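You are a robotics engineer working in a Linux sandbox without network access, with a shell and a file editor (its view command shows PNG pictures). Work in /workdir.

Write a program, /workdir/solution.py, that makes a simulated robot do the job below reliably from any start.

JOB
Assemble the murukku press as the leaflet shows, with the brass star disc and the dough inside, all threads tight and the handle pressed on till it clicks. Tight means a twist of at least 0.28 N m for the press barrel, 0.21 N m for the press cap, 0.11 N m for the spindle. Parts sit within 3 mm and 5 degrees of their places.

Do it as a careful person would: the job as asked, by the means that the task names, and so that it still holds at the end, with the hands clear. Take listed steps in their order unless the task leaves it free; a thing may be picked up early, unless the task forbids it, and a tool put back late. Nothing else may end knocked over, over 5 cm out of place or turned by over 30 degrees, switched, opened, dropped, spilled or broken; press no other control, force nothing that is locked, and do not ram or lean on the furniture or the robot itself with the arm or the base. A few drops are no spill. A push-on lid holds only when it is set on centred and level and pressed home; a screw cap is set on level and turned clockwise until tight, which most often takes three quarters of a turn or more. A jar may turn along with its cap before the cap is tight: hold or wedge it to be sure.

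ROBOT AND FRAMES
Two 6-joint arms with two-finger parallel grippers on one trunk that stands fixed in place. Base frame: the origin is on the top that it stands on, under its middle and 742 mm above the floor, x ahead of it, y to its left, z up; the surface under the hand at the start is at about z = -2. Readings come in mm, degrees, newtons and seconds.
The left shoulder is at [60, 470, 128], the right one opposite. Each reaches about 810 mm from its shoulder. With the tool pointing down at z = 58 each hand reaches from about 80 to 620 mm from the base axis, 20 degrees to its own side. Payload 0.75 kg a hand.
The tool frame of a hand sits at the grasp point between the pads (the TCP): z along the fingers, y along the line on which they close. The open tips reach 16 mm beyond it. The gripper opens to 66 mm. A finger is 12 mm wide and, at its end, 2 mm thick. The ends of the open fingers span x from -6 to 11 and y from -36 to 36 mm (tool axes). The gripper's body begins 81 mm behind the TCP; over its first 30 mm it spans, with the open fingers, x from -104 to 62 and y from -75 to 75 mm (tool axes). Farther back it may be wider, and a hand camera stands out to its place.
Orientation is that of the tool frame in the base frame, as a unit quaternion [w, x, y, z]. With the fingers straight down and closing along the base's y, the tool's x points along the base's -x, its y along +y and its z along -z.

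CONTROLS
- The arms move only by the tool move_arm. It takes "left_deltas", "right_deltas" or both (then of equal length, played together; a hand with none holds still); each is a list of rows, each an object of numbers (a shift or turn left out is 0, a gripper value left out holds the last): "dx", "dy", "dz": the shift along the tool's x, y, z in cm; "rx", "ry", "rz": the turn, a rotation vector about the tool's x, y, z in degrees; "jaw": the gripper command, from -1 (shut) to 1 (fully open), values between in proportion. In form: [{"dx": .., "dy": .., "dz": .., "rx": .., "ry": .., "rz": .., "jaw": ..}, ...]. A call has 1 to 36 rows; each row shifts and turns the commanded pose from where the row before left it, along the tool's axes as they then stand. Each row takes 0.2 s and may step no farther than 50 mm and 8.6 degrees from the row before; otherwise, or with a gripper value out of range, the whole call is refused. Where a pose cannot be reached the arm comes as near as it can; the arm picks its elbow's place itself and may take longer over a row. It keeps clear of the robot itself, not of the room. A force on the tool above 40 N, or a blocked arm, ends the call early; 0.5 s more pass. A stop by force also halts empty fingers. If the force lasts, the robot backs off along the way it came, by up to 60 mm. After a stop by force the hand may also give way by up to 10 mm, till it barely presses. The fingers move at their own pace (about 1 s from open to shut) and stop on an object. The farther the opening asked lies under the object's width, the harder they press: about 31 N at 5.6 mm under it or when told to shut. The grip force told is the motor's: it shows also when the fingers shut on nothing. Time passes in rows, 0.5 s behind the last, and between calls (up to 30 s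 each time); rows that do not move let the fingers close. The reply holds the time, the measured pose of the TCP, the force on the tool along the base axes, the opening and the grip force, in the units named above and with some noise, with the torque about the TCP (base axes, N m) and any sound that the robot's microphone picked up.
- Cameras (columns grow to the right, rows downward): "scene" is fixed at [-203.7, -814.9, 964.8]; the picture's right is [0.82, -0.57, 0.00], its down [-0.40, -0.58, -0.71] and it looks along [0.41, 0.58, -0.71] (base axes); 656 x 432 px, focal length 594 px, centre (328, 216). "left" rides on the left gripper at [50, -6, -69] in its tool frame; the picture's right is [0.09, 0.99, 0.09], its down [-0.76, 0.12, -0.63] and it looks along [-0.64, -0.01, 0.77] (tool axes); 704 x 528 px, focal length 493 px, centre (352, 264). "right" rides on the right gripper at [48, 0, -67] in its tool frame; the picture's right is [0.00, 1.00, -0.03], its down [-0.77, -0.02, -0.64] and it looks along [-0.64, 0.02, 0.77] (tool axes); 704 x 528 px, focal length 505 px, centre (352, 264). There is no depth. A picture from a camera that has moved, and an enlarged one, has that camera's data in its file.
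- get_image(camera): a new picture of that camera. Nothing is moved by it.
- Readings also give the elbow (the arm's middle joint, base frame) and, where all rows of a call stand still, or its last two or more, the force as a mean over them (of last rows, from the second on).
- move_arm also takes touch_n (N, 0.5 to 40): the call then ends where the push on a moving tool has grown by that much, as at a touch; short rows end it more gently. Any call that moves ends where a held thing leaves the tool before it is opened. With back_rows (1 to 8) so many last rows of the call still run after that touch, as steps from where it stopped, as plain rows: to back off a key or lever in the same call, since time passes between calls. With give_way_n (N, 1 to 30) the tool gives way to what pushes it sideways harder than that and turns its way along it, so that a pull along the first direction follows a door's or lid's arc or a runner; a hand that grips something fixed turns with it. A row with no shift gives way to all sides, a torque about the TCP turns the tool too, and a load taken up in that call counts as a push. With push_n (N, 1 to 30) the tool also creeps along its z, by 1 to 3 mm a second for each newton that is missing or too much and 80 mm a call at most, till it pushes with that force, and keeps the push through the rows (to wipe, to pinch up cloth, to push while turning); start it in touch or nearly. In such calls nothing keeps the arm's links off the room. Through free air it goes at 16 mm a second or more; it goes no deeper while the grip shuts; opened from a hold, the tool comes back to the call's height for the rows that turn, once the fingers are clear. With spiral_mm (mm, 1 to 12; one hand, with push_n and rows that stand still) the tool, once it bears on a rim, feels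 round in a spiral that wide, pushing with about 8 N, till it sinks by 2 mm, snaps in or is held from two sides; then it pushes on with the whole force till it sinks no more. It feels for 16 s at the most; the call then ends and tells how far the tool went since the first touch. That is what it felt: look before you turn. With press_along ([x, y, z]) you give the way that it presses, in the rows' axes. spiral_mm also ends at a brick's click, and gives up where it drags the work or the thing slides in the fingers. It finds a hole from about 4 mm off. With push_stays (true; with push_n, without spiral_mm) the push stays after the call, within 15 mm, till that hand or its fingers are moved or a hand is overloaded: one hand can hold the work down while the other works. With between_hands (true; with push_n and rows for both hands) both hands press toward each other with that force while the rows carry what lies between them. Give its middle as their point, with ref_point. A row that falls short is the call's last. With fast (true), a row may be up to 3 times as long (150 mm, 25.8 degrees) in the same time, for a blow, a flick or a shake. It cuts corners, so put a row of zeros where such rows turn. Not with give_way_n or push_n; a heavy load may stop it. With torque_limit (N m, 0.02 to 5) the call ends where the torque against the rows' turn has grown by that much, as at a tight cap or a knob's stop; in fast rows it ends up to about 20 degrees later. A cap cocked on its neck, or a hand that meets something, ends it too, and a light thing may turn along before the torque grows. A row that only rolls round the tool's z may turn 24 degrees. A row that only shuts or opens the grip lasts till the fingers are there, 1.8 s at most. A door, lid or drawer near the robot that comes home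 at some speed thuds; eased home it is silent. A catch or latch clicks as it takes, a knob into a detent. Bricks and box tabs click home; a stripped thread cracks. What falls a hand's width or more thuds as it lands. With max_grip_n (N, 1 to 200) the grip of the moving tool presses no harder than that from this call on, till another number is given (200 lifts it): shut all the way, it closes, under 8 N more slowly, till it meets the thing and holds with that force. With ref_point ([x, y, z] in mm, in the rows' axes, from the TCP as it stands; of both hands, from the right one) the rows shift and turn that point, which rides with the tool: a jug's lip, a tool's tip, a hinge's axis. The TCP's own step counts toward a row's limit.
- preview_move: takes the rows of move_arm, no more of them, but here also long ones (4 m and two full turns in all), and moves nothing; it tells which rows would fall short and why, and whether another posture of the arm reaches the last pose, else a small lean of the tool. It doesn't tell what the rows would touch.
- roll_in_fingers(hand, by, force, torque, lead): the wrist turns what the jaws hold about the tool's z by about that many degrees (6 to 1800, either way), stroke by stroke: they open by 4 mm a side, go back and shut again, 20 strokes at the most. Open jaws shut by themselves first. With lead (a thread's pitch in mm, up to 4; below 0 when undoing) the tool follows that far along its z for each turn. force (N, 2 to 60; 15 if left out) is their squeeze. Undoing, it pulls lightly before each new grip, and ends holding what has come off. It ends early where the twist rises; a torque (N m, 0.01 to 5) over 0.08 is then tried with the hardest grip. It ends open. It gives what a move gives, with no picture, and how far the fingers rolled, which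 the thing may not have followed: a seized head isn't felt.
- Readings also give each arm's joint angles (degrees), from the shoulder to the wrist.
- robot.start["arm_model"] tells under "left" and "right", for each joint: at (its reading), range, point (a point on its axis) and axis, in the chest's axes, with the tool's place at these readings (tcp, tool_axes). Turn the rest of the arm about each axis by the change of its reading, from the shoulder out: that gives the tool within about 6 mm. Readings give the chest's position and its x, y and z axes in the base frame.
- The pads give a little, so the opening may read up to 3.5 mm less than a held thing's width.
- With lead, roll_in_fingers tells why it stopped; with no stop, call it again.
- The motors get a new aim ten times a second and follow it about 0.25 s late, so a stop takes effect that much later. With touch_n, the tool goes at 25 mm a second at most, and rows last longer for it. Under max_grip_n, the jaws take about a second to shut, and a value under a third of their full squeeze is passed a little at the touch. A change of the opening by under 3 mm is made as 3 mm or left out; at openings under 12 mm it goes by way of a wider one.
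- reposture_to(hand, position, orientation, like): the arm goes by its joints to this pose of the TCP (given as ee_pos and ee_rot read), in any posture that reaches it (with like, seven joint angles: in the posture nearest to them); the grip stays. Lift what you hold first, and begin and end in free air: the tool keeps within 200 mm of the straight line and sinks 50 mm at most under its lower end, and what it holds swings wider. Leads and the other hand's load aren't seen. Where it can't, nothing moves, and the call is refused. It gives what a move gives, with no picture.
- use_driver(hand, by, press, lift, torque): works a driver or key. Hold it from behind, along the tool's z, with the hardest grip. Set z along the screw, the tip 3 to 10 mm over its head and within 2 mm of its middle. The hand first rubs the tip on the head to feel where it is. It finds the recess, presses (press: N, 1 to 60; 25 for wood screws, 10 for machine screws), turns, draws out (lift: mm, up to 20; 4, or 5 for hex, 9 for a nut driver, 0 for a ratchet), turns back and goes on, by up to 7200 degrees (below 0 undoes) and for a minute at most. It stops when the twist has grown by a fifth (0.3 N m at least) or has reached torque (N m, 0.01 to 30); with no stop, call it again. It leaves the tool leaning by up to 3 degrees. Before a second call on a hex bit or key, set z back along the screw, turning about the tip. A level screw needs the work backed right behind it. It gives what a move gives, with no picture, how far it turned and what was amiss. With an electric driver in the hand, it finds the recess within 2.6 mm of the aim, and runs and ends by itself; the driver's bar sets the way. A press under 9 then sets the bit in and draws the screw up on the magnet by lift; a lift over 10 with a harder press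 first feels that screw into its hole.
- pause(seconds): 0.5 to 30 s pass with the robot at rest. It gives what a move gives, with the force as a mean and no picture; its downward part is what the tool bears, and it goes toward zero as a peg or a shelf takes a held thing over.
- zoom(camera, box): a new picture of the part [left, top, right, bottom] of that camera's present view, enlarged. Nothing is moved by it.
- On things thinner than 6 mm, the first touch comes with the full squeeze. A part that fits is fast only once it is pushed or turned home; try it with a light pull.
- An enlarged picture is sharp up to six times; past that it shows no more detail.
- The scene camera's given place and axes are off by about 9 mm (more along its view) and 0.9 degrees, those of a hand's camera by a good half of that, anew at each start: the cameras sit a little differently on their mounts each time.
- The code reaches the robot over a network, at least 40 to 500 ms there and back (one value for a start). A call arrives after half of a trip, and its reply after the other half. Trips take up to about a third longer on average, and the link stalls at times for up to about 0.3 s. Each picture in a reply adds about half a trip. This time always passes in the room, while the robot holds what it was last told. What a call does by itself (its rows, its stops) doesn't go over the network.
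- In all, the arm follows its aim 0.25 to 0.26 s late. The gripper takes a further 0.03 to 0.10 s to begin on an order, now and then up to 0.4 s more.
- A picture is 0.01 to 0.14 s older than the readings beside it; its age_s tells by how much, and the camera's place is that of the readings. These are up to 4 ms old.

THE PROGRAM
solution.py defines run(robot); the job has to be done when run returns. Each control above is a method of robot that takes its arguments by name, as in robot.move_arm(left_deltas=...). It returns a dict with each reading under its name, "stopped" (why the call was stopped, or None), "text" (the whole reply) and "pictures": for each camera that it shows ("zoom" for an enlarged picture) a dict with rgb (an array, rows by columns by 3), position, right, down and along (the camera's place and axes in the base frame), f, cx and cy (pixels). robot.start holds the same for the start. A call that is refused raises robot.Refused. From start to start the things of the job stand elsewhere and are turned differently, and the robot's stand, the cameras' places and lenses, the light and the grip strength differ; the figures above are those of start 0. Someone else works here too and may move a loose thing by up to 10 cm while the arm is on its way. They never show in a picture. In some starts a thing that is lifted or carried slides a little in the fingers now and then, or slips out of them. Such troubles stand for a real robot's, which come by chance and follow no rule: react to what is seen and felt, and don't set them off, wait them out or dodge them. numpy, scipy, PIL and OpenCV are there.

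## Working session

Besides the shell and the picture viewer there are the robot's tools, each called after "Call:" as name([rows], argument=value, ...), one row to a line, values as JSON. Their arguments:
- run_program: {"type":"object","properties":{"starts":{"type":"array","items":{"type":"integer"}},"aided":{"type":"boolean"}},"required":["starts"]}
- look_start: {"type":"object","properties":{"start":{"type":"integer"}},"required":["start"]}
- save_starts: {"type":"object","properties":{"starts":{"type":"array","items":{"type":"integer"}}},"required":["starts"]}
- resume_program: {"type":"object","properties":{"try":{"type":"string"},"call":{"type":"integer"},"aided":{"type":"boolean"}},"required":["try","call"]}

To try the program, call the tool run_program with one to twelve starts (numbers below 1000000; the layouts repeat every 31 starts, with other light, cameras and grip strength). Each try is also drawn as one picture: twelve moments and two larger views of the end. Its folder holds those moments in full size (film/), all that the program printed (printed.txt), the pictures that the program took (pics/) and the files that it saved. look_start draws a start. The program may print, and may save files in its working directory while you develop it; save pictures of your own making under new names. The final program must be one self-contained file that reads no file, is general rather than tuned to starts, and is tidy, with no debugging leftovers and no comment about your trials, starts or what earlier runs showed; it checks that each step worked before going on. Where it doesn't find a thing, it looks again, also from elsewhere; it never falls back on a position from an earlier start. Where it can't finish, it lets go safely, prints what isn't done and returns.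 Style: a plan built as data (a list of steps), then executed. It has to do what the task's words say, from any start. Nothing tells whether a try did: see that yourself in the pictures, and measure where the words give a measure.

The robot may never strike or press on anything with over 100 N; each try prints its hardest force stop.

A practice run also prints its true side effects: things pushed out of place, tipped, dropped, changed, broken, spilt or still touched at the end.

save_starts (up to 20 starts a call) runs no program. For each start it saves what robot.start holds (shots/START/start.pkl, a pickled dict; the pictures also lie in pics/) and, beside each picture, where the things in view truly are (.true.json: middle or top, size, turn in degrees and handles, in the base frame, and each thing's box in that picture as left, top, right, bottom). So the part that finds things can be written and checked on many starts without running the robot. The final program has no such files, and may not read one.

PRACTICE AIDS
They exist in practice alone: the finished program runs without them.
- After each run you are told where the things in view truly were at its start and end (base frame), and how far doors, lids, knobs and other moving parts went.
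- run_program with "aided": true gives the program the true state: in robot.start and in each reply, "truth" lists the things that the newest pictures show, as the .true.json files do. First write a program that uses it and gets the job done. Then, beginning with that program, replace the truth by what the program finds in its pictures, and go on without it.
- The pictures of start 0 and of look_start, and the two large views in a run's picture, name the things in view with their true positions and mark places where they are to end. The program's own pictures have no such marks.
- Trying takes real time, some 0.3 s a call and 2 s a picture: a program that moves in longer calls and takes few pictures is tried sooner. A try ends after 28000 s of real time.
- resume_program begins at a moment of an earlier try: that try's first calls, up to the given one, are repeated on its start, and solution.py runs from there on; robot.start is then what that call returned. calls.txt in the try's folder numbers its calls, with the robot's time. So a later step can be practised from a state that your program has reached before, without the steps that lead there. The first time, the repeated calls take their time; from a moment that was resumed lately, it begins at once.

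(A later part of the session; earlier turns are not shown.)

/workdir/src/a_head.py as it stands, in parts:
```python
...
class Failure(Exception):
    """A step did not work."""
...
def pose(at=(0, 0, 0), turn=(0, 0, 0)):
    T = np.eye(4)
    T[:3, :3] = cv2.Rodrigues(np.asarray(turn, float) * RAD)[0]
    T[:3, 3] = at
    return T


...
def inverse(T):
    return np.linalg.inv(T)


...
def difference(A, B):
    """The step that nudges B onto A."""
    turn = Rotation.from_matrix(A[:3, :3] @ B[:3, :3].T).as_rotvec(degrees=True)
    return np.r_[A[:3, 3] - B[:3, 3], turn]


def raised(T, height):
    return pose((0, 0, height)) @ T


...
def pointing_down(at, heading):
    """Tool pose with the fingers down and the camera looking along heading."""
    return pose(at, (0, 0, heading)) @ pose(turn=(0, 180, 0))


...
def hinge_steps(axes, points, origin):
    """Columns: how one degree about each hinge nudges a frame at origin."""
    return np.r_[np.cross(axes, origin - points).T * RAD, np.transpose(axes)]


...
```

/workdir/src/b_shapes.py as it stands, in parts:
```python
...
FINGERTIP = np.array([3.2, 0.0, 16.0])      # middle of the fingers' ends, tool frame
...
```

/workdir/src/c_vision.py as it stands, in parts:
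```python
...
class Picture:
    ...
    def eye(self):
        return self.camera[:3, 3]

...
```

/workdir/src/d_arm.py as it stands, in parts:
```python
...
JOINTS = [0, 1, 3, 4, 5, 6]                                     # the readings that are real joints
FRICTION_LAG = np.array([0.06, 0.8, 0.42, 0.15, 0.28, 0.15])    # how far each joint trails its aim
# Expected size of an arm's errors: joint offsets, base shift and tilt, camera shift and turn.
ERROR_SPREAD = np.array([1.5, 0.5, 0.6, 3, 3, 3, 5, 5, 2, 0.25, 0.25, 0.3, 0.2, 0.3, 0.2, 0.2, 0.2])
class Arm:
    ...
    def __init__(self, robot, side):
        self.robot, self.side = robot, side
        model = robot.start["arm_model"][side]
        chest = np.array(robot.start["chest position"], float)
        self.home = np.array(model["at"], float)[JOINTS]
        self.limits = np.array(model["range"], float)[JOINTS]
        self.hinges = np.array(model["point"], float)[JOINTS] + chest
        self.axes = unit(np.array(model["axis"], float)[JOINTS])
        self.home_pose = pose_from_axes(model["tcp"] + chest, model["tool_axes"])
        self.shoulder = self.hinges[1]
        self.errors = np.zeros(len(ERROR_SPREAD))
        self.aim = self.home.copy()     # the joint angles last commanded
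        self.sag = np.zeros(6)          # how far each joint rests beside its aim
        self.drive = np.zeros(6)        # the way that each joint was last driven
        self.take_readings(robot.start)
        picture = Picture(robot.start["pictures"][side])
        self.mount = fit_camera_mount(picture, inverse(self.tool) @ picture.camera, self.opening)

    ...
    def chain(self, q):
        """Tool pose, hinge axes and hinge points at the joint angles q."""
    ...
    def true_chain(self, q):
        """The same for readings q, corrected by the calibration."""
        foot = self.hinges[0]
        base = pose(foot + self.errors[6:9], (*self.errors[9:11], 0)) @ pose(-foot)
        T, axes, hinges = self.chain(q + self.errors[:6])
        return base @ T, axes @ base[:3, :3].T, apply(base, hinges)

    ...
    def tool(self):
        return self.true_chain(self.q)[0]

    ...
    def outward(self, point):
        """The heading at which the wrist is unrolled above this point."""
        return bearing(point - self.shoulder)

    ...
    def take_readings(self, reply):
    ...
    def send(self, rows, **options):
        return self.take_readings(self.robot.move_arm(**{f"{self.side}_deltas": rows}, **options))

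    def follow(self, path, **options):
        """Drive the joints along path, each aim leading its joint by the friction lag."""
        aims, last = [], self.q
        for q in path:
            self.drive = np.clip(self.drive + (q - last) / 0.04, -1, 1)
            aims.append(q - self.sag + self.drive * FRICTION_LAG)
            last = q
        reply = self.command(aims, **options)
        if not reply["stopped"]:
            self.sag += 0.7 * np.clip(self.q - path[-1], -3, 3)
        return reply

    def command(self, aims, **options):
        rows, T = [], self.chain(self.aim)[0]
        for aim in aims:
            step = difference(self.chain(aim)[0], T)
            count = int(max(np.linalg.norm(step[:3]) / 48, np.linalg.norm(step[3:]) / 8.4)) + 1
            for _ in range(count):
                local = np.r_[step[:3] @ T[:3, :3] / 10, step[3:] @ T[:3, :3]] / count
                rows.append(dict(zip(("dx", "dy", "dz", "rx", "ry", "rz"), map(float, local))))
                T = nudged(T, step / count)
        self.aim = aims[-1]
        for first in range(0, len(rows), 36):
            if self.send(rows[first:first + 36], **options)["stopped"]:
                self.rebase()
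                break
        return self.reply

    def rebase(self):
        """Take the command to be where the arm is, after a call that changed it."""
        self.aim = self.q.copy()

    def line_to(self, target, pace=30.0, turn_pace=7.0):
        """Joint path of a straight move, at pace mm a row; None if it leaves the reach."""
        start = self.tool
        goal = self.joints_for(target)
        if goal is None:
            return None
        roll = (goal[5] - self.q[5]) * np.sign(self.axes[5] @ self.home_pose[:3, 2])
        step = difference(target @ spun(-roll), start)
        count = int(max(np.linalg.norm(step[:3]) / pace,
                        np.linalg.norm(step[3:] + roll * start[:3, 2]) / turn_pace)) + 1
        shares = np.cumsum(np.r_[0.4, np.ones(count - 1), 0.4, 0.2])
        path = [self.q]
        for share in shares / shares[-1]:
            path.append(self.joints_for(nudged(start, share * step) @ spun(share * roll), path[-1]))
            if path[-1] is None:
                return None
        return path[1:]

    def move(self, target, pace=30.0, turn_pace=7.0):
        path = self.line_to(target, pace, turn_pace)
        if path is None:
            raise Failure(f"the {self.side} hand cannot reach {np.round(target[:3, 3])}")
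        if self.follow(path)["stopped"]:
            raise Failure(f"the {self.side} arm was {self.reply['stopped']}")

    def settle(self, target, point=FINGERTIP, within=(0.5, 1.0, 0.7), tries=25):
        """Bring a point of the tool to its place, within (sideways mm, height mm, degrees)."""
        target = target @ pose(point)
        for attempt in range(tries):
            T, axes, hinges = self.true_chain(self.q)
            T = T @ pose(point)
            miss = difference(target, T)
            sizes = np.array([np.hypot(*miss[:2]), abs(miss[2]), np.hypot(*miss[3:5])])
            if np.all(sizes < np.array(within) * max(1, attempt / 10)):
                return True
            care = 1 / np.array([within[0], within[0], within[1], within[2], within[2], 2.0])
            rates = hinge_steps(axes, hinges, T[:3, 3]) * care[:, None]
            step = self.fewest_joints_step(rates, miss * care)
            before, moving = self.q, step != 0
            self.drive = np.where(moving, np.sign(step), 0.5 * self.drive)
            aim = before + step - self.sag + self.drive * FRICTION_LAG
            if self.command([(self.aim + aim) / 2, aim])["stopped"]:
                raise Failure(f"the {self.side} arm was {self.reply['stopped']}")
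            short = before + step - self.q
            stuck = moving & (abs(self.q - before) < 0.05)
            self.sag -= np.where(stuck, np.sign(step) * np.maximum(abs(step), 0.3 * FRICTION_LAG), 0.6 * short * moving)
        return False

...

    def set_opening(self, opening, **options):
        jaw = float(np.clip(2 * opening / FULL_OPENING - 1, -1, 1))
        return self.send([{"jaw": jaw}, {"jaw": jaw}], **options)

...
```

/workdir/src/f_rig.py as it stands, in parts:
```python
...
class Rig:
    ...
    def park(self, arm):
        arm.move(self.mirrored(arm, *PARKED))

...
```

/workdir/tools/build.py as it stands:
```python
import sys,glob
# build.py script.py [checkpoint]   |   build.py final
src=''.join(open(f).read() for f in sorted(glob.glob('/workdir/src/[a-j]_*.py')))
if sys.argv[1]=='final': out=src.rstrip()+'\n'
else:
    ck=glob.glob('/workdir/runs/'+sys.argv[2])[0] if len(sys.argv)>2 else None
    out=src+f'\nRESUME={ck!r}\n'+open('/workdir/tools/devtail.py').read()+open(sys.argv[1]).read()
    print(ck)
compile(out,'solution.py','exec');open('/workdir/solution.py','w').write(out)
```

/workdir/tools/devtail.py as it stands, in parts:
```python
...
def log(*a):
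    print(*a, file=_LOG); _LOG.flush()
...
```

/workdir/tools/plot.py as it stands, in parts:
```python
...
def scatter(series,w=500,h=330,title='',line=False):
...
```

```bash
cd /workdir && python - <<'EOF'
s=open('src/d_arm.py').read()
a=s.index("    def follow(self, path, **options):");b=s.index("    def line_to(")
s=s[:a]+'''    def command(self, aims, **options):
        """Send the joints these aims, one after the other."""
        rows = []
        for aim in aims:
            goal = self.chain(aim)[0]
            step = difference(inverse(self.commanded) @ goal, np.eye(4))
            count = int(max(np.linalg.norm(step[:3]) / 48, np.linalg.norm(step[3:]) / 8.4)) + 1
            for left in range(count, 0, -1):
                rows.append(self.row(difference(inverse(self.commanded) @ goal, np.eye(4)) / left))
        self.aim = aims[-1]
        for first in range(0, len(rows), 36):
            if self.send(rows[first:first + 36], **options)["stopped"]:
                break
        return self.reply

    def row(self, step):
        """A row for this step in the tool's axes, rounded as the robot rounds it."""
        values = np.round(np.r_[step[:3] / 10, step[3:]], 2)
        self.commanded = self.commanded @ pose(values[:3] * 10, values[3:])
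        return dict(zip(("dx", "dy", "dz", "rx", "ry", "rz"), map(float, values)))

    def follow(self, path):
        """Drive the joints along path, each aim leading its joint by the friction lag."""
        aims, last = [], self.q
        for q in path:
            self.drive = np.clip(self.drive + (q - last) / 0.1, -1, 1)
            aims.append(q - self.sag + self.drive * self.lag)
            last = q
        if self.command(aims)["stopped"]:
            raise Failure(f"the {self.side} arm was stopped")
        self.learn(0.8 * np.clip(path[-1] - self.q, -3, 3))

    def learn(self, short):
        """From now on lead the joints by so much more, as long as they keep their direction."""
        lag = np.clip(self.lag + 0.5 * short * self.drive, 0.6 * FRICTION_LAG, 1.6 * FRICTION_LAG)
        self.sag -= short - (lag - self.lag) * self.drive
        self.lag = lag

'''+s[b:]
s=s.replace('''        return self.take_readings(self.robot.move_arm(**{f"{self.side}_deltas": rows}, **options))
''','''        self.take_readings(self.robot.move_arm(**{f"{self.side}_deltas": rows}, **options))
        if self.reply["stopped"]:
            self.aim, self.commanded = self.q.copy(), self.chain(self.q)[0]
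        return self.reply
''')
s=s.replace('''        if self.follow(path)["stopped"]:
            raise Failure(f"the {self.side} arm was {self.reply['stopped']}")
''','''        self.follow(path)
''')
s=s.replace('''        self.sag = np.zeros(6)          # how far each joint rests beside its aim
''','''        self.commanded = self.home_pose
        self.sag = np.zeros(6)          # how far each joint rests beside its aim
        self.lag = FRICTION_LAG.copy()
''').replace("[0.06, 0.8, 0.42, 0.15, 0.28, 0.15]","[0.10, 0.9, 0.45, 0.15, 0.25, 0.15]")
a=s.index("    def settle(");b=s.index("    def set_opening(")
s=s[:a]+'''    def settle(self, target, point=FINGERTIP, within=(0.5, 1.0, 0.8), tries=25):
        """Bring a point of the tool to its place, within (sideways mm, height mm, degrees)."""
        target = target @ pose(point)
        care = 1 / np.array([within[0], within[0], within[1], within[2], within[2], 2.0])
        for attempt in range(tries):
            T, axes, hinges = self.true_chain(self.q)
            T = T @ pose(point)
            miss = difference(target, T) * care
            if max(np.hypot(*miss[:2]), abs(miss[2]), np.hypot(*miss[3:5])) < max(1, attempt / 10):
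                return True
            step = self.fewest_joints_step(hinge_steps(axes, hinges, T[:3, 3]) * care[:, None], miss)
            self.jog(step)
        return False

    def jog(self, step):
        """Move some joints a little and let the others rest."""
        before, moving = self.q, step != 0
        self.drive = np.where(moving, np.clip(self.drive + 1.6 * np.sign(step), -1, 1), self.drive.clip(-0.4, 0.4))
        aim = before + step - self.sag + self.drive * self.lag
        if self.command([(self.aim + aim) / 2, aim])["stopped"]:
            raise Failure(f"the {self.side} arm was stopped")
        short = before + step - self.q
        stuck = abs(self.q - before) < np.minimum(0.05, abs(step) / 2)
        short = np.where(stuck, np.sign(step) * np.maximum(abs(step), 0.15 * FRICTION_LAG), 0.6 * short)
        self.learn(short * (abs(self.drive) == 1) * moving)

    @staticmethod
    def fewest_joints_step(rates, miss):
        """A joint step that cancels miss; joints move in jerks, so it spares those it can."""
        jerk = np.square(rates * JERK).sum(0)
        best = np.inf, None
        for used in product((False, True), repeat=6):
            used = np.array(used)
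            step = np.zeros(6)
            step[used] = np.linalg.lstsq(rates[:, used], miss, rcond=None)[0]
            left = np.square(rates @ step - miss).sum()
            if left < max(0.6, 0.2 * miss @ miss):
                best = min(best, (left + jerk[used].sum(), step), key=lambda option: option[0])
        return best[1]

'''+s[b:]
s=s.replace("# Expected size of an arm's errors","JERK = np.array([0.03, 0.08, 0.06, 0.25, 0.3, 0.15])            # how far each joint may miss a small step\n# Expected size of an arm's errors")
open('src/d_arm.py','w').write(s)
EOF
cat > dev/t1.py <<'EOF'
def script(rig):
    rng=np.random.default_rng(1)
    for arm in rig.arms:
        sd=1 if arm is rig.left else -1
        for k in range(5):
            at=np.array([rng.uniform(200,450),sd*rng.uniform(180,400),150]);T=pointing_down(at,arm.outward(at)+rng.uniform(-90,90))
            arm.move(raised(T,50));arm.move(raised(T,15),10);log('MISS',difference(arm.tool,raised(T,15)));arm.move(raised(T,2),6);log('MISS',difference(arm.tool,raised(T,2)));arm.settle(T,within=(0.7,0.7,0.8))
            arm.move(raised(T,45),10);log('MISSUP',difference(arm.tool,raised(T,45)))
            at=np.array([190,-35,rng.uniform(150,260)]);T=pointing_down(at,arm.outward(at)+rng.uniform(-30,30))
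            if k==0: rig.park(rig.right if sd==1 else rig.left)
            arm.move(raised(T,15));arm.move(raised(T,1),5);log('MISS',difference(arm.tool,raised(T,1)));arm.settle(T,np.array([0,0,50.]),within=(0.35,2,0.8))
        rig.park(arm)
EOF
python tools/build.py dev/t1.py
```

```text
None
```

Call:
run_program(starts=[2,3,4,5], aided=true)

```text
start 2: the program ran to its end; ended at 15 s after 8 calls; force stops 0; side effects: none; picture: runs/016_start2/film.png
truly, at the start (base frame, mm): press tripod middle [351.0, -43.0, 29.0], turned -161.0 degrees; star disc middle [242.0, 211.0, 5.0], turned 101.0 degrees; dough roll middle [367.0, 288.0, 24.0], turned 29.0 degrees; piston middle [285.0, -291.0, 7.0], turned 103.0 degrees; press barrel middle [366.0, 183.0, 37.0], turned -47.0 degrees; press cap middle [419.0, -227.0, 9.0], turned 124.0 degrees; spindle middle [458.0, -344.0, 44.0], turned -40.0 degrees; wooden handle middle [320.0, -383.0, 4.0], turned -164.0 degrees; disc tray middle [315.0, 259.0, -2.0], turned -93.0 degrees; noodle disc middle [243.0, 313.0, 5.0], turned -93.0 degrees; murukku press leaflet middle [604.0, 23.0, 124.0], turned -84.0 degrees; spindle tray middle [373.0, -309.0, 8.0], turned -76.0 degrees
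truly, at the end (base frame, mm): press tripod middle [351.0, -43.0, 29.0], turned -161.0 degrees; star disc middle [242.0, 211.0, 5.0], turned 101.0 degrees; dough roll middle [367.0, 288.0, 24.0], turned 29.0 degrees; piston middle [285.0, -291.0, 7.0], turned 103.0 degrees; press barrel middle [366.0, 183.0, 37.0], turned -47.0 degrees; press cap middle [419.0, -227.0, 9.0], turned 124.0 degrees; spindle middle [458.0, -344.0, 44.0], turned -40.0 degrees; wooden handle middle [320.0, -383.0, 4.0], turned -164.0 degrees; disc tray middle [315.0, 259.0, -2.0], turned -93.0 degrees; spindle tray middle [373.0, -309.0, 8.0], turned -76.0 degrees; napkin middle [359.0, -570.0, 14.0], its own corners [[359.0, -552.0, -8.0], [357.0, -671.0, 0.0], [395.0, -684.0, -8.0], [426.0, -448.0, -8.0]], 30% lying open
Traceback (most recent call last):
  File "solution.py", line 1089, in run
    script(load(RESUME, proxy) if RESUME else Rig(proxy))
    ~~~~~~^^^^^^^^^^^^^^^^^^^^^^^^^^^^^^^^^^^^^^^^^^^^^^^
  File "solution.py", line 1119, in script
    arm.move(raised(T,15));arm.move(raised(T,1),5);log('MISS',difference(arm.tool,raised(T,1)));arm.settle(T,np.array([0,0,50.]),within=(0.35,2,0.8))
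    ~~~~~~~~^^^^^^^^^^^^^^
  File "solution.py", line 733, in move
    raise Failure(f"the {self.side} hand cannot reach {np.round(target[:3, 3])}")
<run_path>.Failure: the left hand cannot reach [190. -35. 269.]

start 3: the program ran to its end; ended at 16 s after 8 calls; force stops 0; side effects: none; picture: runs/016_start3/film.png
truly, at the start (base frame, mm): press tripod middle [298.0, 23.0, 36.0], turned 18.0 degrees; star disc middle [253.0, 236.0, 12.0], turned 86.0 degrees; dough roll middle [394.0, 338.0, 31.0], turned -29.0 degrees; piston middle [261.0, -207.0, 14.0], turned 161.0 degrees; press barrel middle [388.0, 225.0, 44.0], turned -60.0 degrees; press cap middle [396.0, -216.0, 16.0], turned -165.0 degrees; spindle middle [376.0, -309.0, 50.0], turned -6.0 degrees; wooden handle middle [265.0, -310.0, 11.0], turned -174.0 degrees; disc tray middle [323.0, 282.0, 5.0], turned -98.0 degrees; noodle disc middle [264.0, 344.0, 12.0], turned -98.0 degrees; spindle tray middle [337.0, -253.0, 15.0], turned -94.0 degrees; murukku press leaflet middle [627.0, 47.0, 132.0], turned -87.0 degrees
truly, at the end (base frame, mm): press tripod middle [298.0, 23.0, 36.0], turned 18.0 degrees; star disc middle [253.0, 236.0, 12.0], turned 86.0 degrees; dough roll middle [394.0, 338.0, 31.0], turned -29.0 degrees; piston middle [261.0, -207.0, 14.0], turned 161.0 degrees; press barrel middle [388.0, 225.0, 44.0], turned -60.0 degrees; press cap middle [396.0, -216.0, 16.0], turned -165.0 degrees; spindle middle [376.0, -309.0, 50.0], turned -6.0 degrees; wooden handle middle [265.0, -310.0, 11.0], turned -174.0 degrees; noodle disc middle [264.0, 344.0, 12.0], turned -98.0 degrees; disc tray middle [323.0, 282.0, 5.0], turned -98.0 degrees; spindle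 tray middle [337.0, -253.0, 15.0], turned -94.0 degrees; napkin middle [356.0, -536.0, 22.0], its own corners [[356.0, -517.0, -1.0], [349.0, -636.0, 7.0], [386.0, -650.0, -1.0], [428.0, -416.0, -1.0]], 30% lying open
Traceback (most recent call last):
  File "solution.py", line 1089, in run
    script(load(RESUME, proxy) if RESUME else Rig(proxy))
    ~~~~~~^^^^^^^^^^^^^^^^^^^^^^^^^^^^^^^^^^^^^^^^^^^^^^^
  File "solution.py", line 1119, in script
    arm.move(raised(T,15));arm.move(raised(T,1),5);log('MISS',difference(arm.tool,raised(T,1)));arm.settle(T,np.array([0,0,50.]),within=(0.35,2,0.8))
    ~~~~~~~~^^^^^^^^^^^^^^
  File "solution.py", line 733, in move
    raise Failure(f"the {self.side} hand cannot reach {np.round(target[:3, 3])}")
<run_path>.Failure: the left hand cannot reach [190. -35. 269.]

start 4: the program ran to its end; ended at 17 s after 8 calls; force stops 0; side effects: none; picture: runs/016_start4/film.png
truly, at the start (base frame, mm): press tripod middle [414.0, 16.0, 39.0], turned 159.0 degrees; star disc middle [295.0, 317.0, 10.0], turned -117.0 degrees; dough roll middle [438.0, 355.0, 32.0], turned -128.0 degrees; piston middle [220.0, -182.0, 15.0], turned -51.0 degrees; press barrel middle [425.0, 256.0, 47.0], turned -96.0 degrees; press cap middle [406.0, -185.0, 16.0], turned -42.0 degrees; spindle middle [368.0, -309.0, 54.0], turned -69.0 degrees; wooden handle middle [255.0, -295.0, 11.0], turned 153.0 degrees; spindle tray middle [321.0, -241.0, 16.0], turned -96.0 degrees; disc tray middle [379.0, 348.0, 3.0], turned -107.0 degrees; noodle disc middle [328.0, 418.0, 10.0], turned -107.0 degrees; murukku press leaflet middle [633.0, 139.0, 130.0], turned -94.0 degrees
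truly, at the end (base frame, mm): press tripod middle [414.0, 16.0, 39.0], turned 159.0 degrees; star disc middle [295.0, 317.0, 10.0], turned -117.0 degrees; dough roll middle [438.0, 355.0, 32.0], turned -128.0 degrees; piston middle [220.0, -182.0, 15.0], turned -51.0 degrees; press barrel middle [425.0, 256.0, 47.0], turned -96.0 degrees; press cap middle [406.0, -185.0, 16.0], turned -42.0 degrees; spindle middle [368.0, -309.0, 54.0], turned -69.0 degrees; wooden handle middle [255.0, -295.0, 11.0], turned 153.0 degrees; noodle disc middle [328.0, 418.0, 10.0], turned -107.0 degrees; disc tray middle [379.0, 348.0, 3.0], turned -107.0 degrees; spindle tray middle [321.0, -241.0, 16.0], turned -96.0 degrees; napkin middle [294.0, -513.0, 20.0], its own corners [[296.0, -494.0, -2.0], [276.0, -612.0, 6.0], [311.0, -630.0, -2.0], [378.0, -402.0, -2.0]], 30% lying open; murukku press leaflet middle [633.0, 139.0, 130.0], turned -94.0 degrees
Traceback (most recent call last):
  File "solution.py", line 1089, in run
    script(load(RESUME, proxy) if RESUME else Rig(proxy))
    ~~~~~~^^^^^^^^^^^^^^^^^^^^^^^^^^^^^^^^^^^^^^^^^^^^^^^
  File "solution.py", line 1119, in script
    arm.move(raised(T,15));arm.move(raised(T,1),5);log('MISS',difference(arm.tool,raised(T,1)));arm.settle(T,np.array([0,0,50.]),within=(0.35,2,0.8))
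    ~~~~~~~~^^^^^^^^^^^^^^
  File "solution.py", line 733, in move
    raise Failure(f"the {self.side} hand cannot reach {np.round(target[:3, 3])}")
<run_path>.Failure: the left hand cannot reach [190. -35. 269.]

start 5: the program ran to its end; ended at 15 s after 8 calls; force stops 0; side effects: none; picture: runs/016_start5/film.png
truly, at the start (base frame, mm): press tripod middle [287.0, -35.0, 35.0], turned 105.0 degrees; star disc middle [210.0, 192.0, 9.0], turned 79.0 degrees; dough roll middle [310.0, 312.0, 29.0], turned -138.0 degrees; press barrel middle [341.0, 196.0, 43.0], turned -174.0 degrees; press cap middle [379.0, -209.0, 13.0], turned -63.0 degrees; spindle middle [386.0, -292.0, 50.0], turned 133.0 degrees; wooden handle middle [263.0, -344.0, 8.0], turned -149.0 degrees; disc tray middle [275.0, 244.0, 1.0], turned -88.0 degrees; noodle disc middle [205.0, 296.0, 9.0], turned -88.0 degrees; murukku press leaflet middle [552.0, 43.0, 127.0], turned -89.0 degrees; spindle tray middle [309.0, -276.0, 12.0], turned -76.0 degrees
truly, at the end (base frame, mm): press tripod middle [287.0, -35.0, 35.0], turned 105.0 degrees; star disc middle [210.0, 192.0, 9.0], turned 79.0 degrees; dough roll middle [310.0, 312.0, 29.0], turned -138.0 degrees; piston middle [228.0, -250.0, 11.0], turned -80.0 degrees; press barrel middle [341.0, 196.0, 43.0], turned -174.0 degrees; press cap middle [379.0, -209.0, 13.0], turned -63.0 degrees; spindle middle [386.0, -292.0, 50.0], turned 133.0 degrees; wooden handle middle [263.0, -344.0, 8.0], turned -149.0 degrees; spindle tray middle [309.0, -276.0, 12.0], turned -76.0 degrees; noodle disc middle [205.0, 296.0, 9.0], turned -88.0 degrees; disc tray middle [275.0, 244.0, 1.0], turned -88.0 degrees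; napkin middle [304.0, -591.0, 18.0], its own corners [[304.0, -573.0, -5.0], [298.0, -692.0, 3.0], [335.0, -706.0, -5.0], [375.0, -472.0, -5.0]], 30% lying open; murukku press leaflet middle [552.0, 43.0, 127.0], turned -89.0 degrees
Traceback (most recent call last):
  File "solution.py", line 1089, in run
    script(load(RESUME, proxy) if RESUME else Rig(proxy))
    ~~~~~~^^^^^^^^^^^^^^^^^^^^^^^^^^^^^^^^^^^^^^^^^^^^^^^
  File "solution.py", line 1119, in script
    arm.move(raised(T,15));arm.move(raised(T,1),5);log('MISS',difference(arm.tool,raised(T,1)));arm.settle(T,np.array([0,0,50.]),within=(0.35,2,0.8))
    ~~~~~~~~^^^^^^^^^^^^^^
  File "solution.py", line 733, in move
    raise Failure(f"the {self.side} hand cannot reach {np.round(target[:3, 3])}")
<run_path>.Failure: the left hand cannot reach [190. -35. 269.]
```

```bash
cd /workdir && sed -i 's/rng.uniform(150,260)\]/rng.uniform(150,260)-(45 if sd==1 else 0)*1.4]/; s/np.array(\[190,-35,/np.array([170,-35,/' dev/t1.py && python tools/build.py dev/t1.py
```

```text
None
```

Call:
run_program(starts=[2,4], aided=true)

```text
start 2: the program ran to its end; ended at 298 s after 199 calls; force stops 0; side effects: none; picture: runs/017_start2/film.png
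truly, at the start (base frame, mm): press tripod middle [351.0, -43.0, 29.0], turned -161.0 degrees; star disc middle [242.0, 211.0, 5.0], turned 101.0 degrees; dough roll middle [367.0, 288.0, 24.0], turned 29.0 degrees; piston middle [285.0, -291.0, 7.0], turned 103.0 degrees; press barrel middle [366.0, 183.0, 37.0], turned -47.0 degrees; press cap middle [419.0, -227.0, 9.0], turned 124.0 degrees; spindle middle [458.0, -344.0, 44.0], turned -40.0 degrees; wooden handle middle [320.0, -383.0, 4.0], turned -164.0 degrees; disc tray middle [315.0, 259.0, -2.0], turned -93.0 degrees; noodle disc middle [243.0, 313.0, 5.0], turned -93.0 degrees; murukku press leaflet middle [604.0, 23.0, 124.0], turned -84.0 degrees; spindle tray middle [373.0, -309.0, 8.0], turned -76.0 degrees
truly, at the end (base frame, mm): press tripod middle [351.0, -43.0, 29.0], turned -161.0 degrees; star disc middle [242.0, 211.0, 5.0], turned 101.0 degrees; dough roll middle [367.0, 288.0, 24.0], turned 29.0 degrees; piston middle [285.0, -291.0, 7.0], turned 103.0 degrees; press barrel middle [366.0, 183.0, 37.0], turned -47.0 degrees; press cap middle [419.0, -227.0, 9.0], turned 124.0 degrees; spindle middle [458.0, -344.0, 44.0], turned -40.0 degrees; wooden handle middle [320.0, -383.0, 4.0], turned -164.0 degrees; disc tray middle [315.0, 259.0, -2.0], turned -93.0 degrees; spindle tray middle [373.0, -309.0, 8.0], turned -76.0 degrees; napkin middle [359.0, -570.0, 14.0], its own corners [[359.0, -552.0, -8.0], [357.0, -671.0, 0.0], [395.0, -684.0, -8.0], [426.0, -448.0, -8.0]], 30% lying open

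start 4: the program ran to its end; ended at 321 s after 189 calls; force stops 0; side effects: none; picture: runs/017_start4/film.png
truly, at the start (base frame, mm): press tripod middle [414.0, 16.0, 39.0], turned 159.0 degrees; star disc middle [295.0, 317.0, 10.0], turned -117.0 degrees; dough roll middle [438.0, 355.0, 32.0], turned -128.0 degrees; piston middle [220.0, -182.0, 15.0], turned -51.0 degrees; press barrel middle [425.0, 256.0, 47.0], turned -96.0 degrees; press cap middle [406.0, -185.0, 16.0], turned -42.0 degrees; spindle middle [368.0, -309.0, 54.0], turned -69.0 degrees; wooden handle middle [255.0, -295.0, 11.0], turned 153.0 degrees; spindle tray middle [321.0, -241.0, 16.0], turned -96.0 degrees; disc tray middle [379.0, 348.0, 3.0], turned -107.0 degrees; noodle disc middle [328.0, 418.0, 10.0], turned -107.0 degrees; murukku press leaflet middle [633.0, 139.0, 130.0], turned -94.0 degrees
truly, at the end (base frame, mm): press tripod middle [414.0, 16.0, 39.0], turned 159.0 degrees; star disc middle [295.0, 317.0, 10.0], turned -117.0 degrees; dough roll middle [438.0, 355.0, 32.0], turned -128.0 degrees; piston middle [220.0, -182.0, 15.0], turned -51.0 degrees; press barrel middle [425.0, 256.0, 47.0], turned -96.0 degrees; press cap middle [406.0, -185.0, 16.0], turned -42.0 degrees; spindle middle [368.0, -309.0, 54.0], turned -69.0 degrees; wooden handle middle [255.0, -295.0, 11.0], turned 153.0 degrees; noodle disc middle [328.0, 418.0, 10.0], turned -107.0 degrees; spindle tray middle [321.0, -241.0, 16.0], turned -96.0 degrees; disc tray middle [379.0, 348.0, 3.0], turned -107.0 degrees; napkin middle [294.0, -513.0, 20.0], its own corners [[296.0, -494.0, -2.0], [276.0, -612.0, 6.0], [311.0, -630.0, -2.0], [378.0, -402.0,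 -2.0]], 30% lying open
```

```bash
cd /workdir && for d in runs/017*; do echo $d; grep "MISS\|settled\|Error" $d/log.txt | sed 's/ sag.*//; s/  */ /g' | awk '/MISS/{printf "%s | ", substr($0,5,24); next}{print}' | cut -c1-150; done
```

```text
runs/017_start2
 [ 0.45 -0.78 -1.24 -0.3 |  [-0.96 0.86 0.7 0.06 0. |  settled True 5 calls, miss [-0.27 -0.19 0.07 0.25 0.69 0.07]
UP [-0.67 1.02 1.29 0.03 |  [-1.8 -2.19 -7.97 1.08  |  settled True 3 calls, miss [-0.14 -0.19 1.15 0.55 -0.07 -0.07]
 [ 1.01 0.03 0.9 -0.66 - |  [ 0.41 0.42 0.92 0.2 -0 |  settled True 3 calls, miss [-0.48 -0.13 0.14 0.23 0.44 0.17]
UP [ 0.51 0.14 2.03 -0.3 |  [-1.51 -0.37 -4.13 0.94 |  settled True 12 calls, miss [-0.2 -0.29 -0.45 -0.73 -0.02 -0.19]
 [ 0.65 1.22 -0.12 -0.1  |  [ 0.01 -0.47 -1.26 -0.3 |  settled True 9 calls, miss [ 0.07 -0.63 -0.07 -0.11 -0.37 0.23]
UP [-0.5 0.37 1.7 -0.18  |  [-0.01 -1.59 -2.13 0.23 |  settled True 24 calls, miss [ 0.49 0.38 -0.06 -0.72 -0.22 -0.01]
 [ 1.57 -0.65 3.65 -0.77 |  [ 2.2 0.05 -0.07 -0.08  |  settled True 5 calls, miss [-0.2 -0.11 0.23 0.42 0.41 0.04]
UP [-1.11 1.25 -1.2 0.24 |  [-1.59 0.92 -2.96 0.45  |  settled True 1 calls, miss [ 0.02 -0.13 -0.65 0.12 -0.26 -0.16]
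 [-0.2 -0.52 2.31 -0.21  |  [ 0.18 -0.67 1.2 -0.06  |  settled True 1 calls, miss [ 0.09 -0.34 0.42 0.11 -0.03 -0.19]
UP [ 0.87 0.83 -0.56 0.0 |  [-0.3 -1.42 -3.29 0.18  |  settled True 16 calls, miss [-0.12 0.19 1.14 -0.08 -0.33 -0.05]
 [ 0.7 0.14 -1.31 -0.06  |  [ 0.19 -0.14 -1.37 0.18 |  settled True 0 calls, miss [ 0.23 -0.1 0.62 0.18 -0.14 0.08]
UP [ 1.57 -0.26 -3.48 -0 |  [-1.49 0.46 -1.85 -0.44 |  settled True 5 calls, miss [ 0.29 0.09 0.82 0.15 -0.46 0.11]
 [ 0.47 -0.01 0.11 0.49  |  [ 0.75 -0.41 0.89 0.11  |  settled True 1 calls, miss [-0.12 0.3 -0.67 -0.26 0.23 -0.01]
UP [ 0.21 0.87 1.01 -0.0 |  [-0.96 1.99 -0.73 -0.26 |  settled True 12 calls, miss [ 0.02 0.28 -1.49 -0.15 -0.12 -0.09]
 [ 1.58 -0.08 0.29 0.26  |  [ 0.25 1.18 0.84 0.25 0 |  settled True 20 calls, miss [ 0.22 0.15 -0.39 0.15 -0.17 0.06]
UP [ 0.68 -0.19 -2.58 -0 |  [-1.3 1.25 -1.91 0.07 - |  settled True 7 calls, miss [-0.2 -0.01 -0.51 0.06 -0.46 -0.15]
 [-1.73 0.28 -2.8 -0.01  |  [ 0.64 1.6 1.19 -0.11 0 |  settled True 2 calls, miss [-0.42 0.18 0.65 0.09 0.44 -0.1 ]
UP [-0.27 -0.63 3.84 0.3 |  [-1.21 1.38 0.79 0.39 - |  settled True 2 calls, miss [ 0.07 0.04 0.22 0.13 -0.33 -0.06]
 [ 0.1 -2.2 -1.05 0.21 0 |  [-0.3 0.31 1.3 0.1 -0.1 |  settled True 3 calls, miss [ 0.31 -0.1 -0.54 -0.41 0.3 -0.35]
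UP [-0.17 -0.15 0.58 0.2 |  [-0.39 1.05 -2.04 -0.4  |  settled True 4 calls, miss [ 0.05 0. 0.75 -0.32 -0.51 0.13]
runs/017_start4
 [ 0.91 0.72 -2.12 -0.21 |  [-0.96 0.28 -0.3 0.2 0. |  settled True 2 calls, miss [-0.46 0.04 -0.57 0.23 0.48 -0.37]
UP [-0.14 0.53 -0.92 -0. |  [-0.9 -1.84 -9.56 1.22  |  settled True 18 calls, miss [-0.15 0.49 -0.56 -0.66 0.16 0. ]
 [ 1.55 -0.98 1.21 -0.47 |  [ 0.67 -0.36 0.43 -0.02 |  settled True 2 calls, miss [-0.04 -0.6 -0.26 -0.07 0.43 0.13]
UP [-0.16 2.21 -0.9 -0.3 |  [-2.25 -0.3 -3.16 0.74  |  settled True 12 calls, miss [-0.06 -0.39 -0.02 -0.85 -0.13 0.2 ]
 [ 0.6 0.33 -0.42 -0.38  |  [-0.19 0.19 -0.29 0.22  |  settled True 1 calls, miss [ 0.04 0.19 0.5 0.31 -0.21 0.09]
UP [-1.44 0.71 5.97 -0.6 |  [-0.42 -0.85 -5.94 0.97 |  settled True 9 calls, miss [-0.14 0.2 -0.51 -0.05 0.28 -0.06]
 [ 1.22 0.62 3.76 -0.66  |  [-0.02 -0.02 -0.2 -0.21 |  settled True 2 calls, miss [-0.35 -0.56 -0.59 0.16 0.17 -0.06]
UP [-1.09 0.37 -0.19 0.1 |  [-1.01 -0.22 1.14 0.2 0 |  settled True 12 calls, miss [-0.09 -0.04 0.63 0.1 0.12 -0.02]
 [ 0.88 0.45 -3.29 0.04  |  [-0.06 0.39 0.19 0.06 0 |  settled True 1 calls, miss [-0.35 0.28 -0.59 0.22 0.57 0.04]
UP [ 1.34 -0.12 -1. 0.38 |  [-0.6 -1.03 -5.68 0.51  |  settled True 5 calls, miss [-0.02 -0. -0.69 0.73 0.16 -0.16]
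 [ 0.01 -0.23 -0.12 -0.0 |  [-0.4 0.64 -1.33 -0.06  |  settled True 10 calls, miss [-0.38 -0.13 0.12 0.36 -0.58 -0.1 ]
UP [ 0.01 -0.04 1.61 0.1 |  [-1.3 0.9 -0.67 -0.07 - |  settled True 2 calls, miss [-0.07 -0.28 -0.67 -0.19 -0.01 -0.02]
 [-0.64 -0.39 1.01 0.18  |  [-0.14 0.19 -0.2 0.19 - |  settled True 2 calls, miss [-0.3 0.17 0.23 0.03 0.14 -0.02]
UP [ 0.09 -0.38 -0.31 -0 |  [-1.29 1.16 -2.01 -0.51 |  settled True 12 calls, miss [-0.17 -0.07 -0.15 0.22 -0.17 0.03]
 [ 1.75 -0.49 -0.72 0.14 |  [ 0.29 -1.28 0.1 0.08 0 |  settled True 12 calls, miss [-0.69 -0.48 -0.73 0.59 -0.57 0.02]
UP [ 0.58 0.47 -0.93 0.2 |  [-0.79 0.91 -1.45 -0. - |  settled True 5 calls, miss [-0.23 -0.13 -0.1 -0.73 -0.04 0.25]
 [-2.12 -0.53 -1.9 0.12  |  [ 0.77 0.38 -0.17 0.29  |  settled True 3 calls, miss [-0.44 0.44 0.03 -0.1 0.32 -0.07]
UP [-0.98 -1.52 2.71 0.2 |  [-0.84 1.1 1.42 0.13 -0 |  settled True 10 calls, miss [-0.24 0.08 0.09 0.04 -0.18 -0.3 ]
 [ 0.89 -0.6 1.59 0.5 -0 |  [ 0.53 0.45 0.12 0.04 0 |  settled True 1 calls, miss [-0.38 -0.23 -0.39 -0.08 0.39 -0.02]
UP [-0.49 -0.55 0.8 -0.0 |  [-1.33 0.84 -1.56 0.02  |  settled True 4 calls, miss [-0.16 0.21 0.25 0.02 0.2 0.15]
```

```bash
cd /workdir && cat > tmp/mv.py <<'EOF'
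import json,glob,numpy as np,sys,cv2
sys.path.insert(0,'tools');from plot import scatter
ims=[]
for j in range(5):
    S=[]
    for f in sorted(glob.glob('runs/%s*/moves.jsonl'%sys.argv[1])):
        R=[json.loads(l) for l in open(f)]
        for side in('left','right'):
            X=[];Y=[]
            for r in R:
                if r['side']==side and len(r['aims'])==2 and abs(r['q'][0])>65:
                    X.append(r['aims'][-1][j]-r['q0'][j]);Y.append(r['q'][j]-r['q0'][j])
            S.append((np.array(X),np.array(Y)))
    ims.append(scatter(S,420,330,'joint %d: moved vs (aim - q before)'%(j+1)))
ims.append(ims[0]*0)
cv2.imwrite('tmp/m.png',np.vstack([np.hstack(ims[:3]),np.hstack(ims[3:])]))
EOF
python tmp/mv.py 017
```

```text
(no output)
```

View /workdir/tmp/m.png

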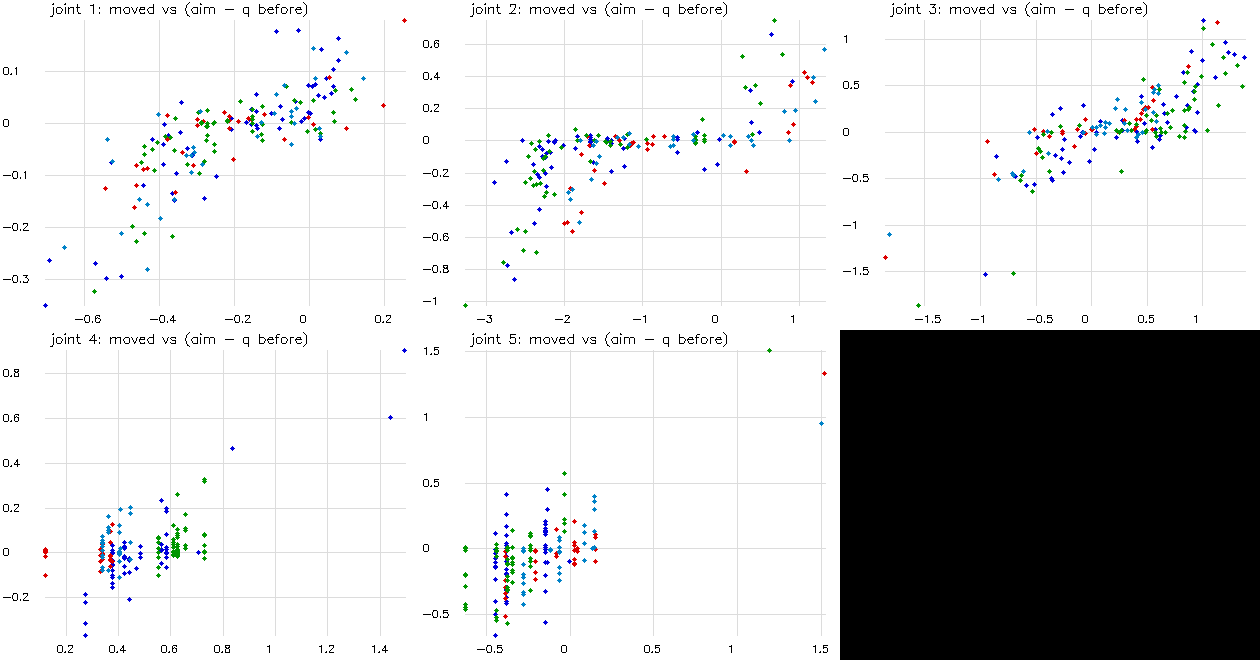

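```bash
cd /workdir && python - <<'EOF'
s=open('src/d_arm.py').read()
a=s.index("    def jog(");b=s.index("    @staticmethod\n    def fewest")
s=s[:a]+'''    def jog(self, step):
        """Move some joints a little; one that turns back first takes up most of its lag."""
        before, way = self.q, np.sign(step)
        drive = np.where(way, np.clip(self.drive + 1.7 * way, -1, 1), self.drive.clip(-0.7, 0.7))
        stride = way * np.maximum(abs(step), 0.2 * FRICTION_LAG * self.stuck)
        change = (drive - self.drive) * self.lag + stride
        self.drive = drive
        if self.command([self.aim + share * change for share in (0.4, 0.8, 1)])["stopped"]:
            raise Failure(f"the {self.side} arm was stopped")
        self.stuck = abs(self.q - before) < np.minimum(0.05, abs(step) / 2)
        self.learn((self.aim - self.q + self.sag - drive * self.lag) * abs(way) * ~self.stuck)

'''+s[b:]
s=s.replace("        self.lag = FRICTION_LAG.copy()\n","        self.lag = FRICTION_LAG.copy()\n        self.stuck = np.zeros(6, bool)\n")
open('src/d_arm.py','w').write(s)
EOF
python tools/build.py dev/t1.py
```

```text
None
```

Call:
run_program(starts=[4], aided=true)

```text
start 4: the program ran to its end; ended at 334 s after 181 calls; force stops 0; side effects: none; picture: runs/018_start4/film.png
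truly, at the start (base frame, mm): press tripod middle [414.0, 16.0, 39.0], turned 159.0 degrees; star disc middle [295.0, 317.0, 10.0], turned -117.0 degrees; dough roll middle [438.0, 355.0, 32.0], turned -128.0 degrees; piston middle [220.0, -182.0, 15.0], turned -51.0 degrees; press barrel middle [425.0, 256.0, 47.0], turned -96.0 degrees; press cap middle [406.0, -185.0, 16.0], turned -42.0 degrees; spindle middle [368.0, -309.0, 54.0], turned -69.0 degrees; wooden handle middle [255.0, -295.0, 11.0], turned 153.0 degrees; spindle tray middle [321.0, -241.0, 16.0], turned -96.0 degrees; disc tray middle [379.0, 348.0, 3.0], turned -107.0 degrees; noodle disc middle [328.0, 418.0, 10.0], turned -107.0 degrees; murukku press leaflet middle [633.0, 139.0, 130.0], turned -94.0 degrees
truly, at the end (base frame, mm): press tripod middle [414.0, 16.0, 39.0], turned 159.0 degrees; star disc middle [295.0, 317.0, 10.0], turned -117.0 degrees; dough roll middle [438.0, 355.0, 32.0], turned -128.0 degrees; piston middle [220.0, -182.0, 15.0], turned -51.0 degrees; press barrel middle [425.0, 256.0, 47.0], turned -96.0 degrees; press cap middle [406.0, -185.0, 16.0], turned -42.0 degrees; spindle middle [368.0, -309.0, 54.0], turned -69.0 degrees; wooden handle middle [255.0, -295.0, 11.0], turned 153.0 degrees; noodle disc middle [328.0, 418.0, 10.0], turned -107.0 degrees; disc tray middle [379.0, 348.0, 3.0], turned -107.0 degrees; spindle tray middle [321.0, -241.0, 16.0], turned -96.0 degrees; napkin middle [294.0, -513.0, 20.0], its own corners [[296.0, -494.0, -2.0], [276.0, -612.0, 6.0], [311.0, -630.0, -2.0], [378.0, -402.0, -2.0]], 30% lying open
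```

```bash
cd /workdir && for d in runs/018*; do grep "settled\|Error" $d/log.txt | awk '{printf "%s ",$3}'; done; echo; cat > tmp/mv2.py <<'EOF'
import json,glob,numpy as np,sys,re
np.set_printoptions(suppress=True,linewidth=200,precision=2,floatmode='fixed',sign=' ')
d=glob.glob('runs/%s*'%sys.argv[1])[0]
R=[json.loads(l) for l in open(d+'/moves.jsonl')]
runs=[];cur=[]
for r in R:
    if len(r['aims'])==3: cur.append(r)
    else: runs.append(cur);cur=[]
for c in sorted(runs,key=lambda c:-len(c))[:2]:
    for r in c:
        q0,q,A=np.array(r['q0']),np.array(r['q']),np.array([r['a0']]+r['aims'])
        print(r['n'],'daim',(A[-1]-A[0])[:5],'dq',(q-q0)[:5],'q-aim',(q-A[-1])[:5])
    print()
EOF
python tmp/mv2.py 018
```

```text
12 7 2 0 0 9 3 5 6 16 2 1 1 3 6 14 3 13 1 13 
76 daim [-0.10 -0.40  0.13 -0.07  0.12] dq [-0.11 -0.06  0.08  0.06 -0.07] q-aim [ 0.37  2.45 -0.81 -0.61  0.39]
77 daim [ 0.05 -0.39  0.14  0.00  0.00] dq [ 0.01 -0.61  0.36 -0.01 -0.04] q-aim [ 0.34  2.23 -0.58 -0.62  0.35]
78 daim [ 0.00  2.45 -1.21  0.00  0.00] dq [-0.02 -0.15 -0.19  0.08 -0.36] q-aim [ 0.32 -0.38  0.44 -0.54 -0.01]
79 daim [-0.09  0.53  1.49  0.00  0.00] dq [-0.04  0.48  0.79  0.03  0.03] q-aim [ 0.38 -0.43 -0.26 -0.51  0.02]
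80 daim [ 0.05 -2.49 -1.11  0.00  0.00] dq [-0.02  0.13 -0.84 -0.16  0.16] q-aim [ 0.31  2.19  0.00 -0.66  0.18]
81 daim [ 0.34 -0.81  0.74  0.00  0.00] dq [ 0.03 -0.89  0.29  0.09 -0.18] q-aim [-0.00  2.11 -0.44 -0.58  0.00]
82 daim [-0.05  2.38  0.20  0.00  0.00] dq [ 0.02  0.21  0.31  0.08  0.21] q-aim [ 0.06 -0.05 -0.33 -0.50  0.21]
83 daim [-0.33  0.68 -0.83  0.00  0.00] dq [-0.03  0.86 -0.78 -0.02  0.30] q-aim [ 0.35  0.13 -0.28 -0.52  0.50]
84 daim [ 0.04 -1.96  0.00  0.00  0.00] dq [-0.06  0.00  0.02 -0.01 -0.22] q-aim [ 0.25  2.09 -0.26 -0.53  0.28]
85 daim [ 0.31 -0.79  0.75  0.00  0.00] dq [ 0.17 -0.66  0.25 -0.11  0.10] q-aim [ 0.11  2.22 -0.77 -0.64  0.39]
86 daim [-0.27  2.01 -0.56  0.00  0.00] dq [ 0.00 -0.05  0.17 -0.01 -0.27] q-aim [ 0.38  0.16 -0.03 -0.65  0.12]
87 daim [-0.10  0.45  0.71  0.00  0.00] dq [-0.27  0.24  0.02  0.15  0.09] q-aim [ 0.22 -0.05 -0.72 -0.49  0.21]
88 daim [ 0.23 -1.92 -0.11  0.00  0.00] dq [ 0.05  0.03  0.38 -0.00 -0.14] q-aim [ 0.03  1.90 -0.23 -0.50  0.07]
89 daim [ 0.10 -0.52 -0.89  0.00  0.00] dq [ 0.19 -0.29 -0.35 -0.05  0.23] q-aim [ 0.12  2.13  0.31 -0.54  0.30]
90 daim [-0.19  2.10 -0.20  0.00  0.00] dq [-0.01 -0.08 -0.18 -0.01 -0.41] q-aim [ 0.30 -0.05  0.32 -0.56 -0.11]
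91 daim [-0.09  0.00  1.34  0.00  0.00] dq [-0.09  0.04  0.23  0.10  0.29] q-aim [ 0.31 -0.01 -0.79 -0.45  0.17]

125 daim [-0.13 -2.13  0.26 -0.07  0.05] dq [-0.13  0.01  0.02 -0.12  0.12] q-aim [ 0.45  1.38 -0.16 -0.47 -0.10]
126 daim [ 0.34 -0.53  0.13  0.00  0.00] dq [-0.09 -0.32  0.11  0.08  0.00] q-aim [ 0.02  1.59 -0.17 -0.39 -0.10]
127 daim [ 0.16  2.20 -0.12  0.00  0.00] dq [ 0.23 -0.02  0.02  0.10 -0.02] q-aim [ 0.09 -0.63 -0.04 -0.29 -0.11]
128 daim [-0.35  0.56  0.00  0.00  0.00] dq [-0.09  0.48  0.03 -0.09  0.09] q-aim [ 0.35 -0.71 -0.02 -0.38 -0.02]
129 daim [-0.08 -2.17 -0.75  0.00  0.00] dq [-0.13  0.01 -0.56  0.04  0.15] q-aim [ 0.30  1.47  0.17 -0.34  0.13]
130 daim [ 0.21 -0.52  0.77  0.00  0.00] dq [ 0.09 -0.49  0.30 -0.04 -0.02] q-aim [ 0.17  1.51 -0.30 -0.38  0.11]
131 daim [ 0.00  2.21  0.00  0.00  0.00] dq [ 0.00 -0.09  0.36  0.21 -0.23] q-aim [ 0.17 -0.79  0.07 -0.17 -0.12]
132 daim [-0.24  0.66 -0.57  0.00  0.00] dq [-0.06  0.64 -0.18 -0.09  0.05] q-aim [ 0.36 -0.81  0.45 -0.26 -0.08]
133 daim [ 0.03 -2.16  0.12  0.00  0.00] dq [-0.03  0.01 -0.18 -0.08  0.08] q-aim [ 0.30  1.37  0.15 -0.34 -0.00]
134 daim [ 0.25 -0.62  0.85  0.00  0.00] dq [ 0.02 -0.73  0.68 -0.01 -0.08] q-aim [ 0.07  1.26 -0.02 -0.35 -0.08]
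135 daim [ 0.05  2.15 -0.92  0.00  0.00] dq [ 0.17  0.14 -0.48 -0.13 -0.09] q-aim [ 0.19 -0.75  0.42 -0.48 -0.17]
136 daim [-0.19  0.53  0.57  0.00  0.00] dq [-0.01  0.31  0.38  0.03 -0.22] q-aim [ 0.37 -0.96  0.23 -0.45 -0.39]
137 daim [-0.08 -2.05 -0.52  0.00  0.00] dq [-0.11  0.20 -0.24  0.10  0.34] q-aim [ 0.34  1.28  0.51 -0.36 -0.05]
138 daim [ 0.02 -0.61 -0.23  0.00  0.00] dq [-0.01 -0.51 -0.25 -0.01 -0.03] q-aim [ 0.31  1.39  0.49 -0.36 -0.08]
```

```bash
cd /workdir && cat > dev/t2.py <<'EOF'
def script(rig):
    arm=rig.right;rig.park(rig.left);at=np.array([180,-35,200.]);T=pointing_down(at,arm.outward(at))
    arm.move(raised(T,15));arm.move(T,5);a0=arm.aim.copy();q0=arm.q.copy();p0=arm.tool[:3,3]
    np.set_printoptions(floatmode='fixed',sign=' ')
    def go(j,d,n,pauses=1):
        ch=np.eye(6)[j]*d;arm.command([arm.aim+ch*k/n for k in range(1,n+1)]);o=f'T {j+1} {d:5.2f}/{n} {(arm.q-q0)[:5]} {arm.tool[:3,3]-p0}'
        for k in range(pauses):
            q=arm.q;p=arm.tool[:3,3];arm.take_readings(arm.robot.pause(seconds=0.5));o+=f' then {arm.tool[:3,3]-p}'
        log(o)
    go(1,0,1,2)
    for d in(-1.5,1.5,-1.5,1.5): go(1,d,2)
    for d in(-1.5,1.5): go(1,d,8)
    for d in[.1]*6: go(1,d,1)
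    for d in[.1]*6: go(2,d,1)
    for d in[-.2]*7: go(2,d,1)
    for d in[.08]*6: go(0,d,1)
EOF
python tools/build.py dev/t2.py
```

```text
None
```

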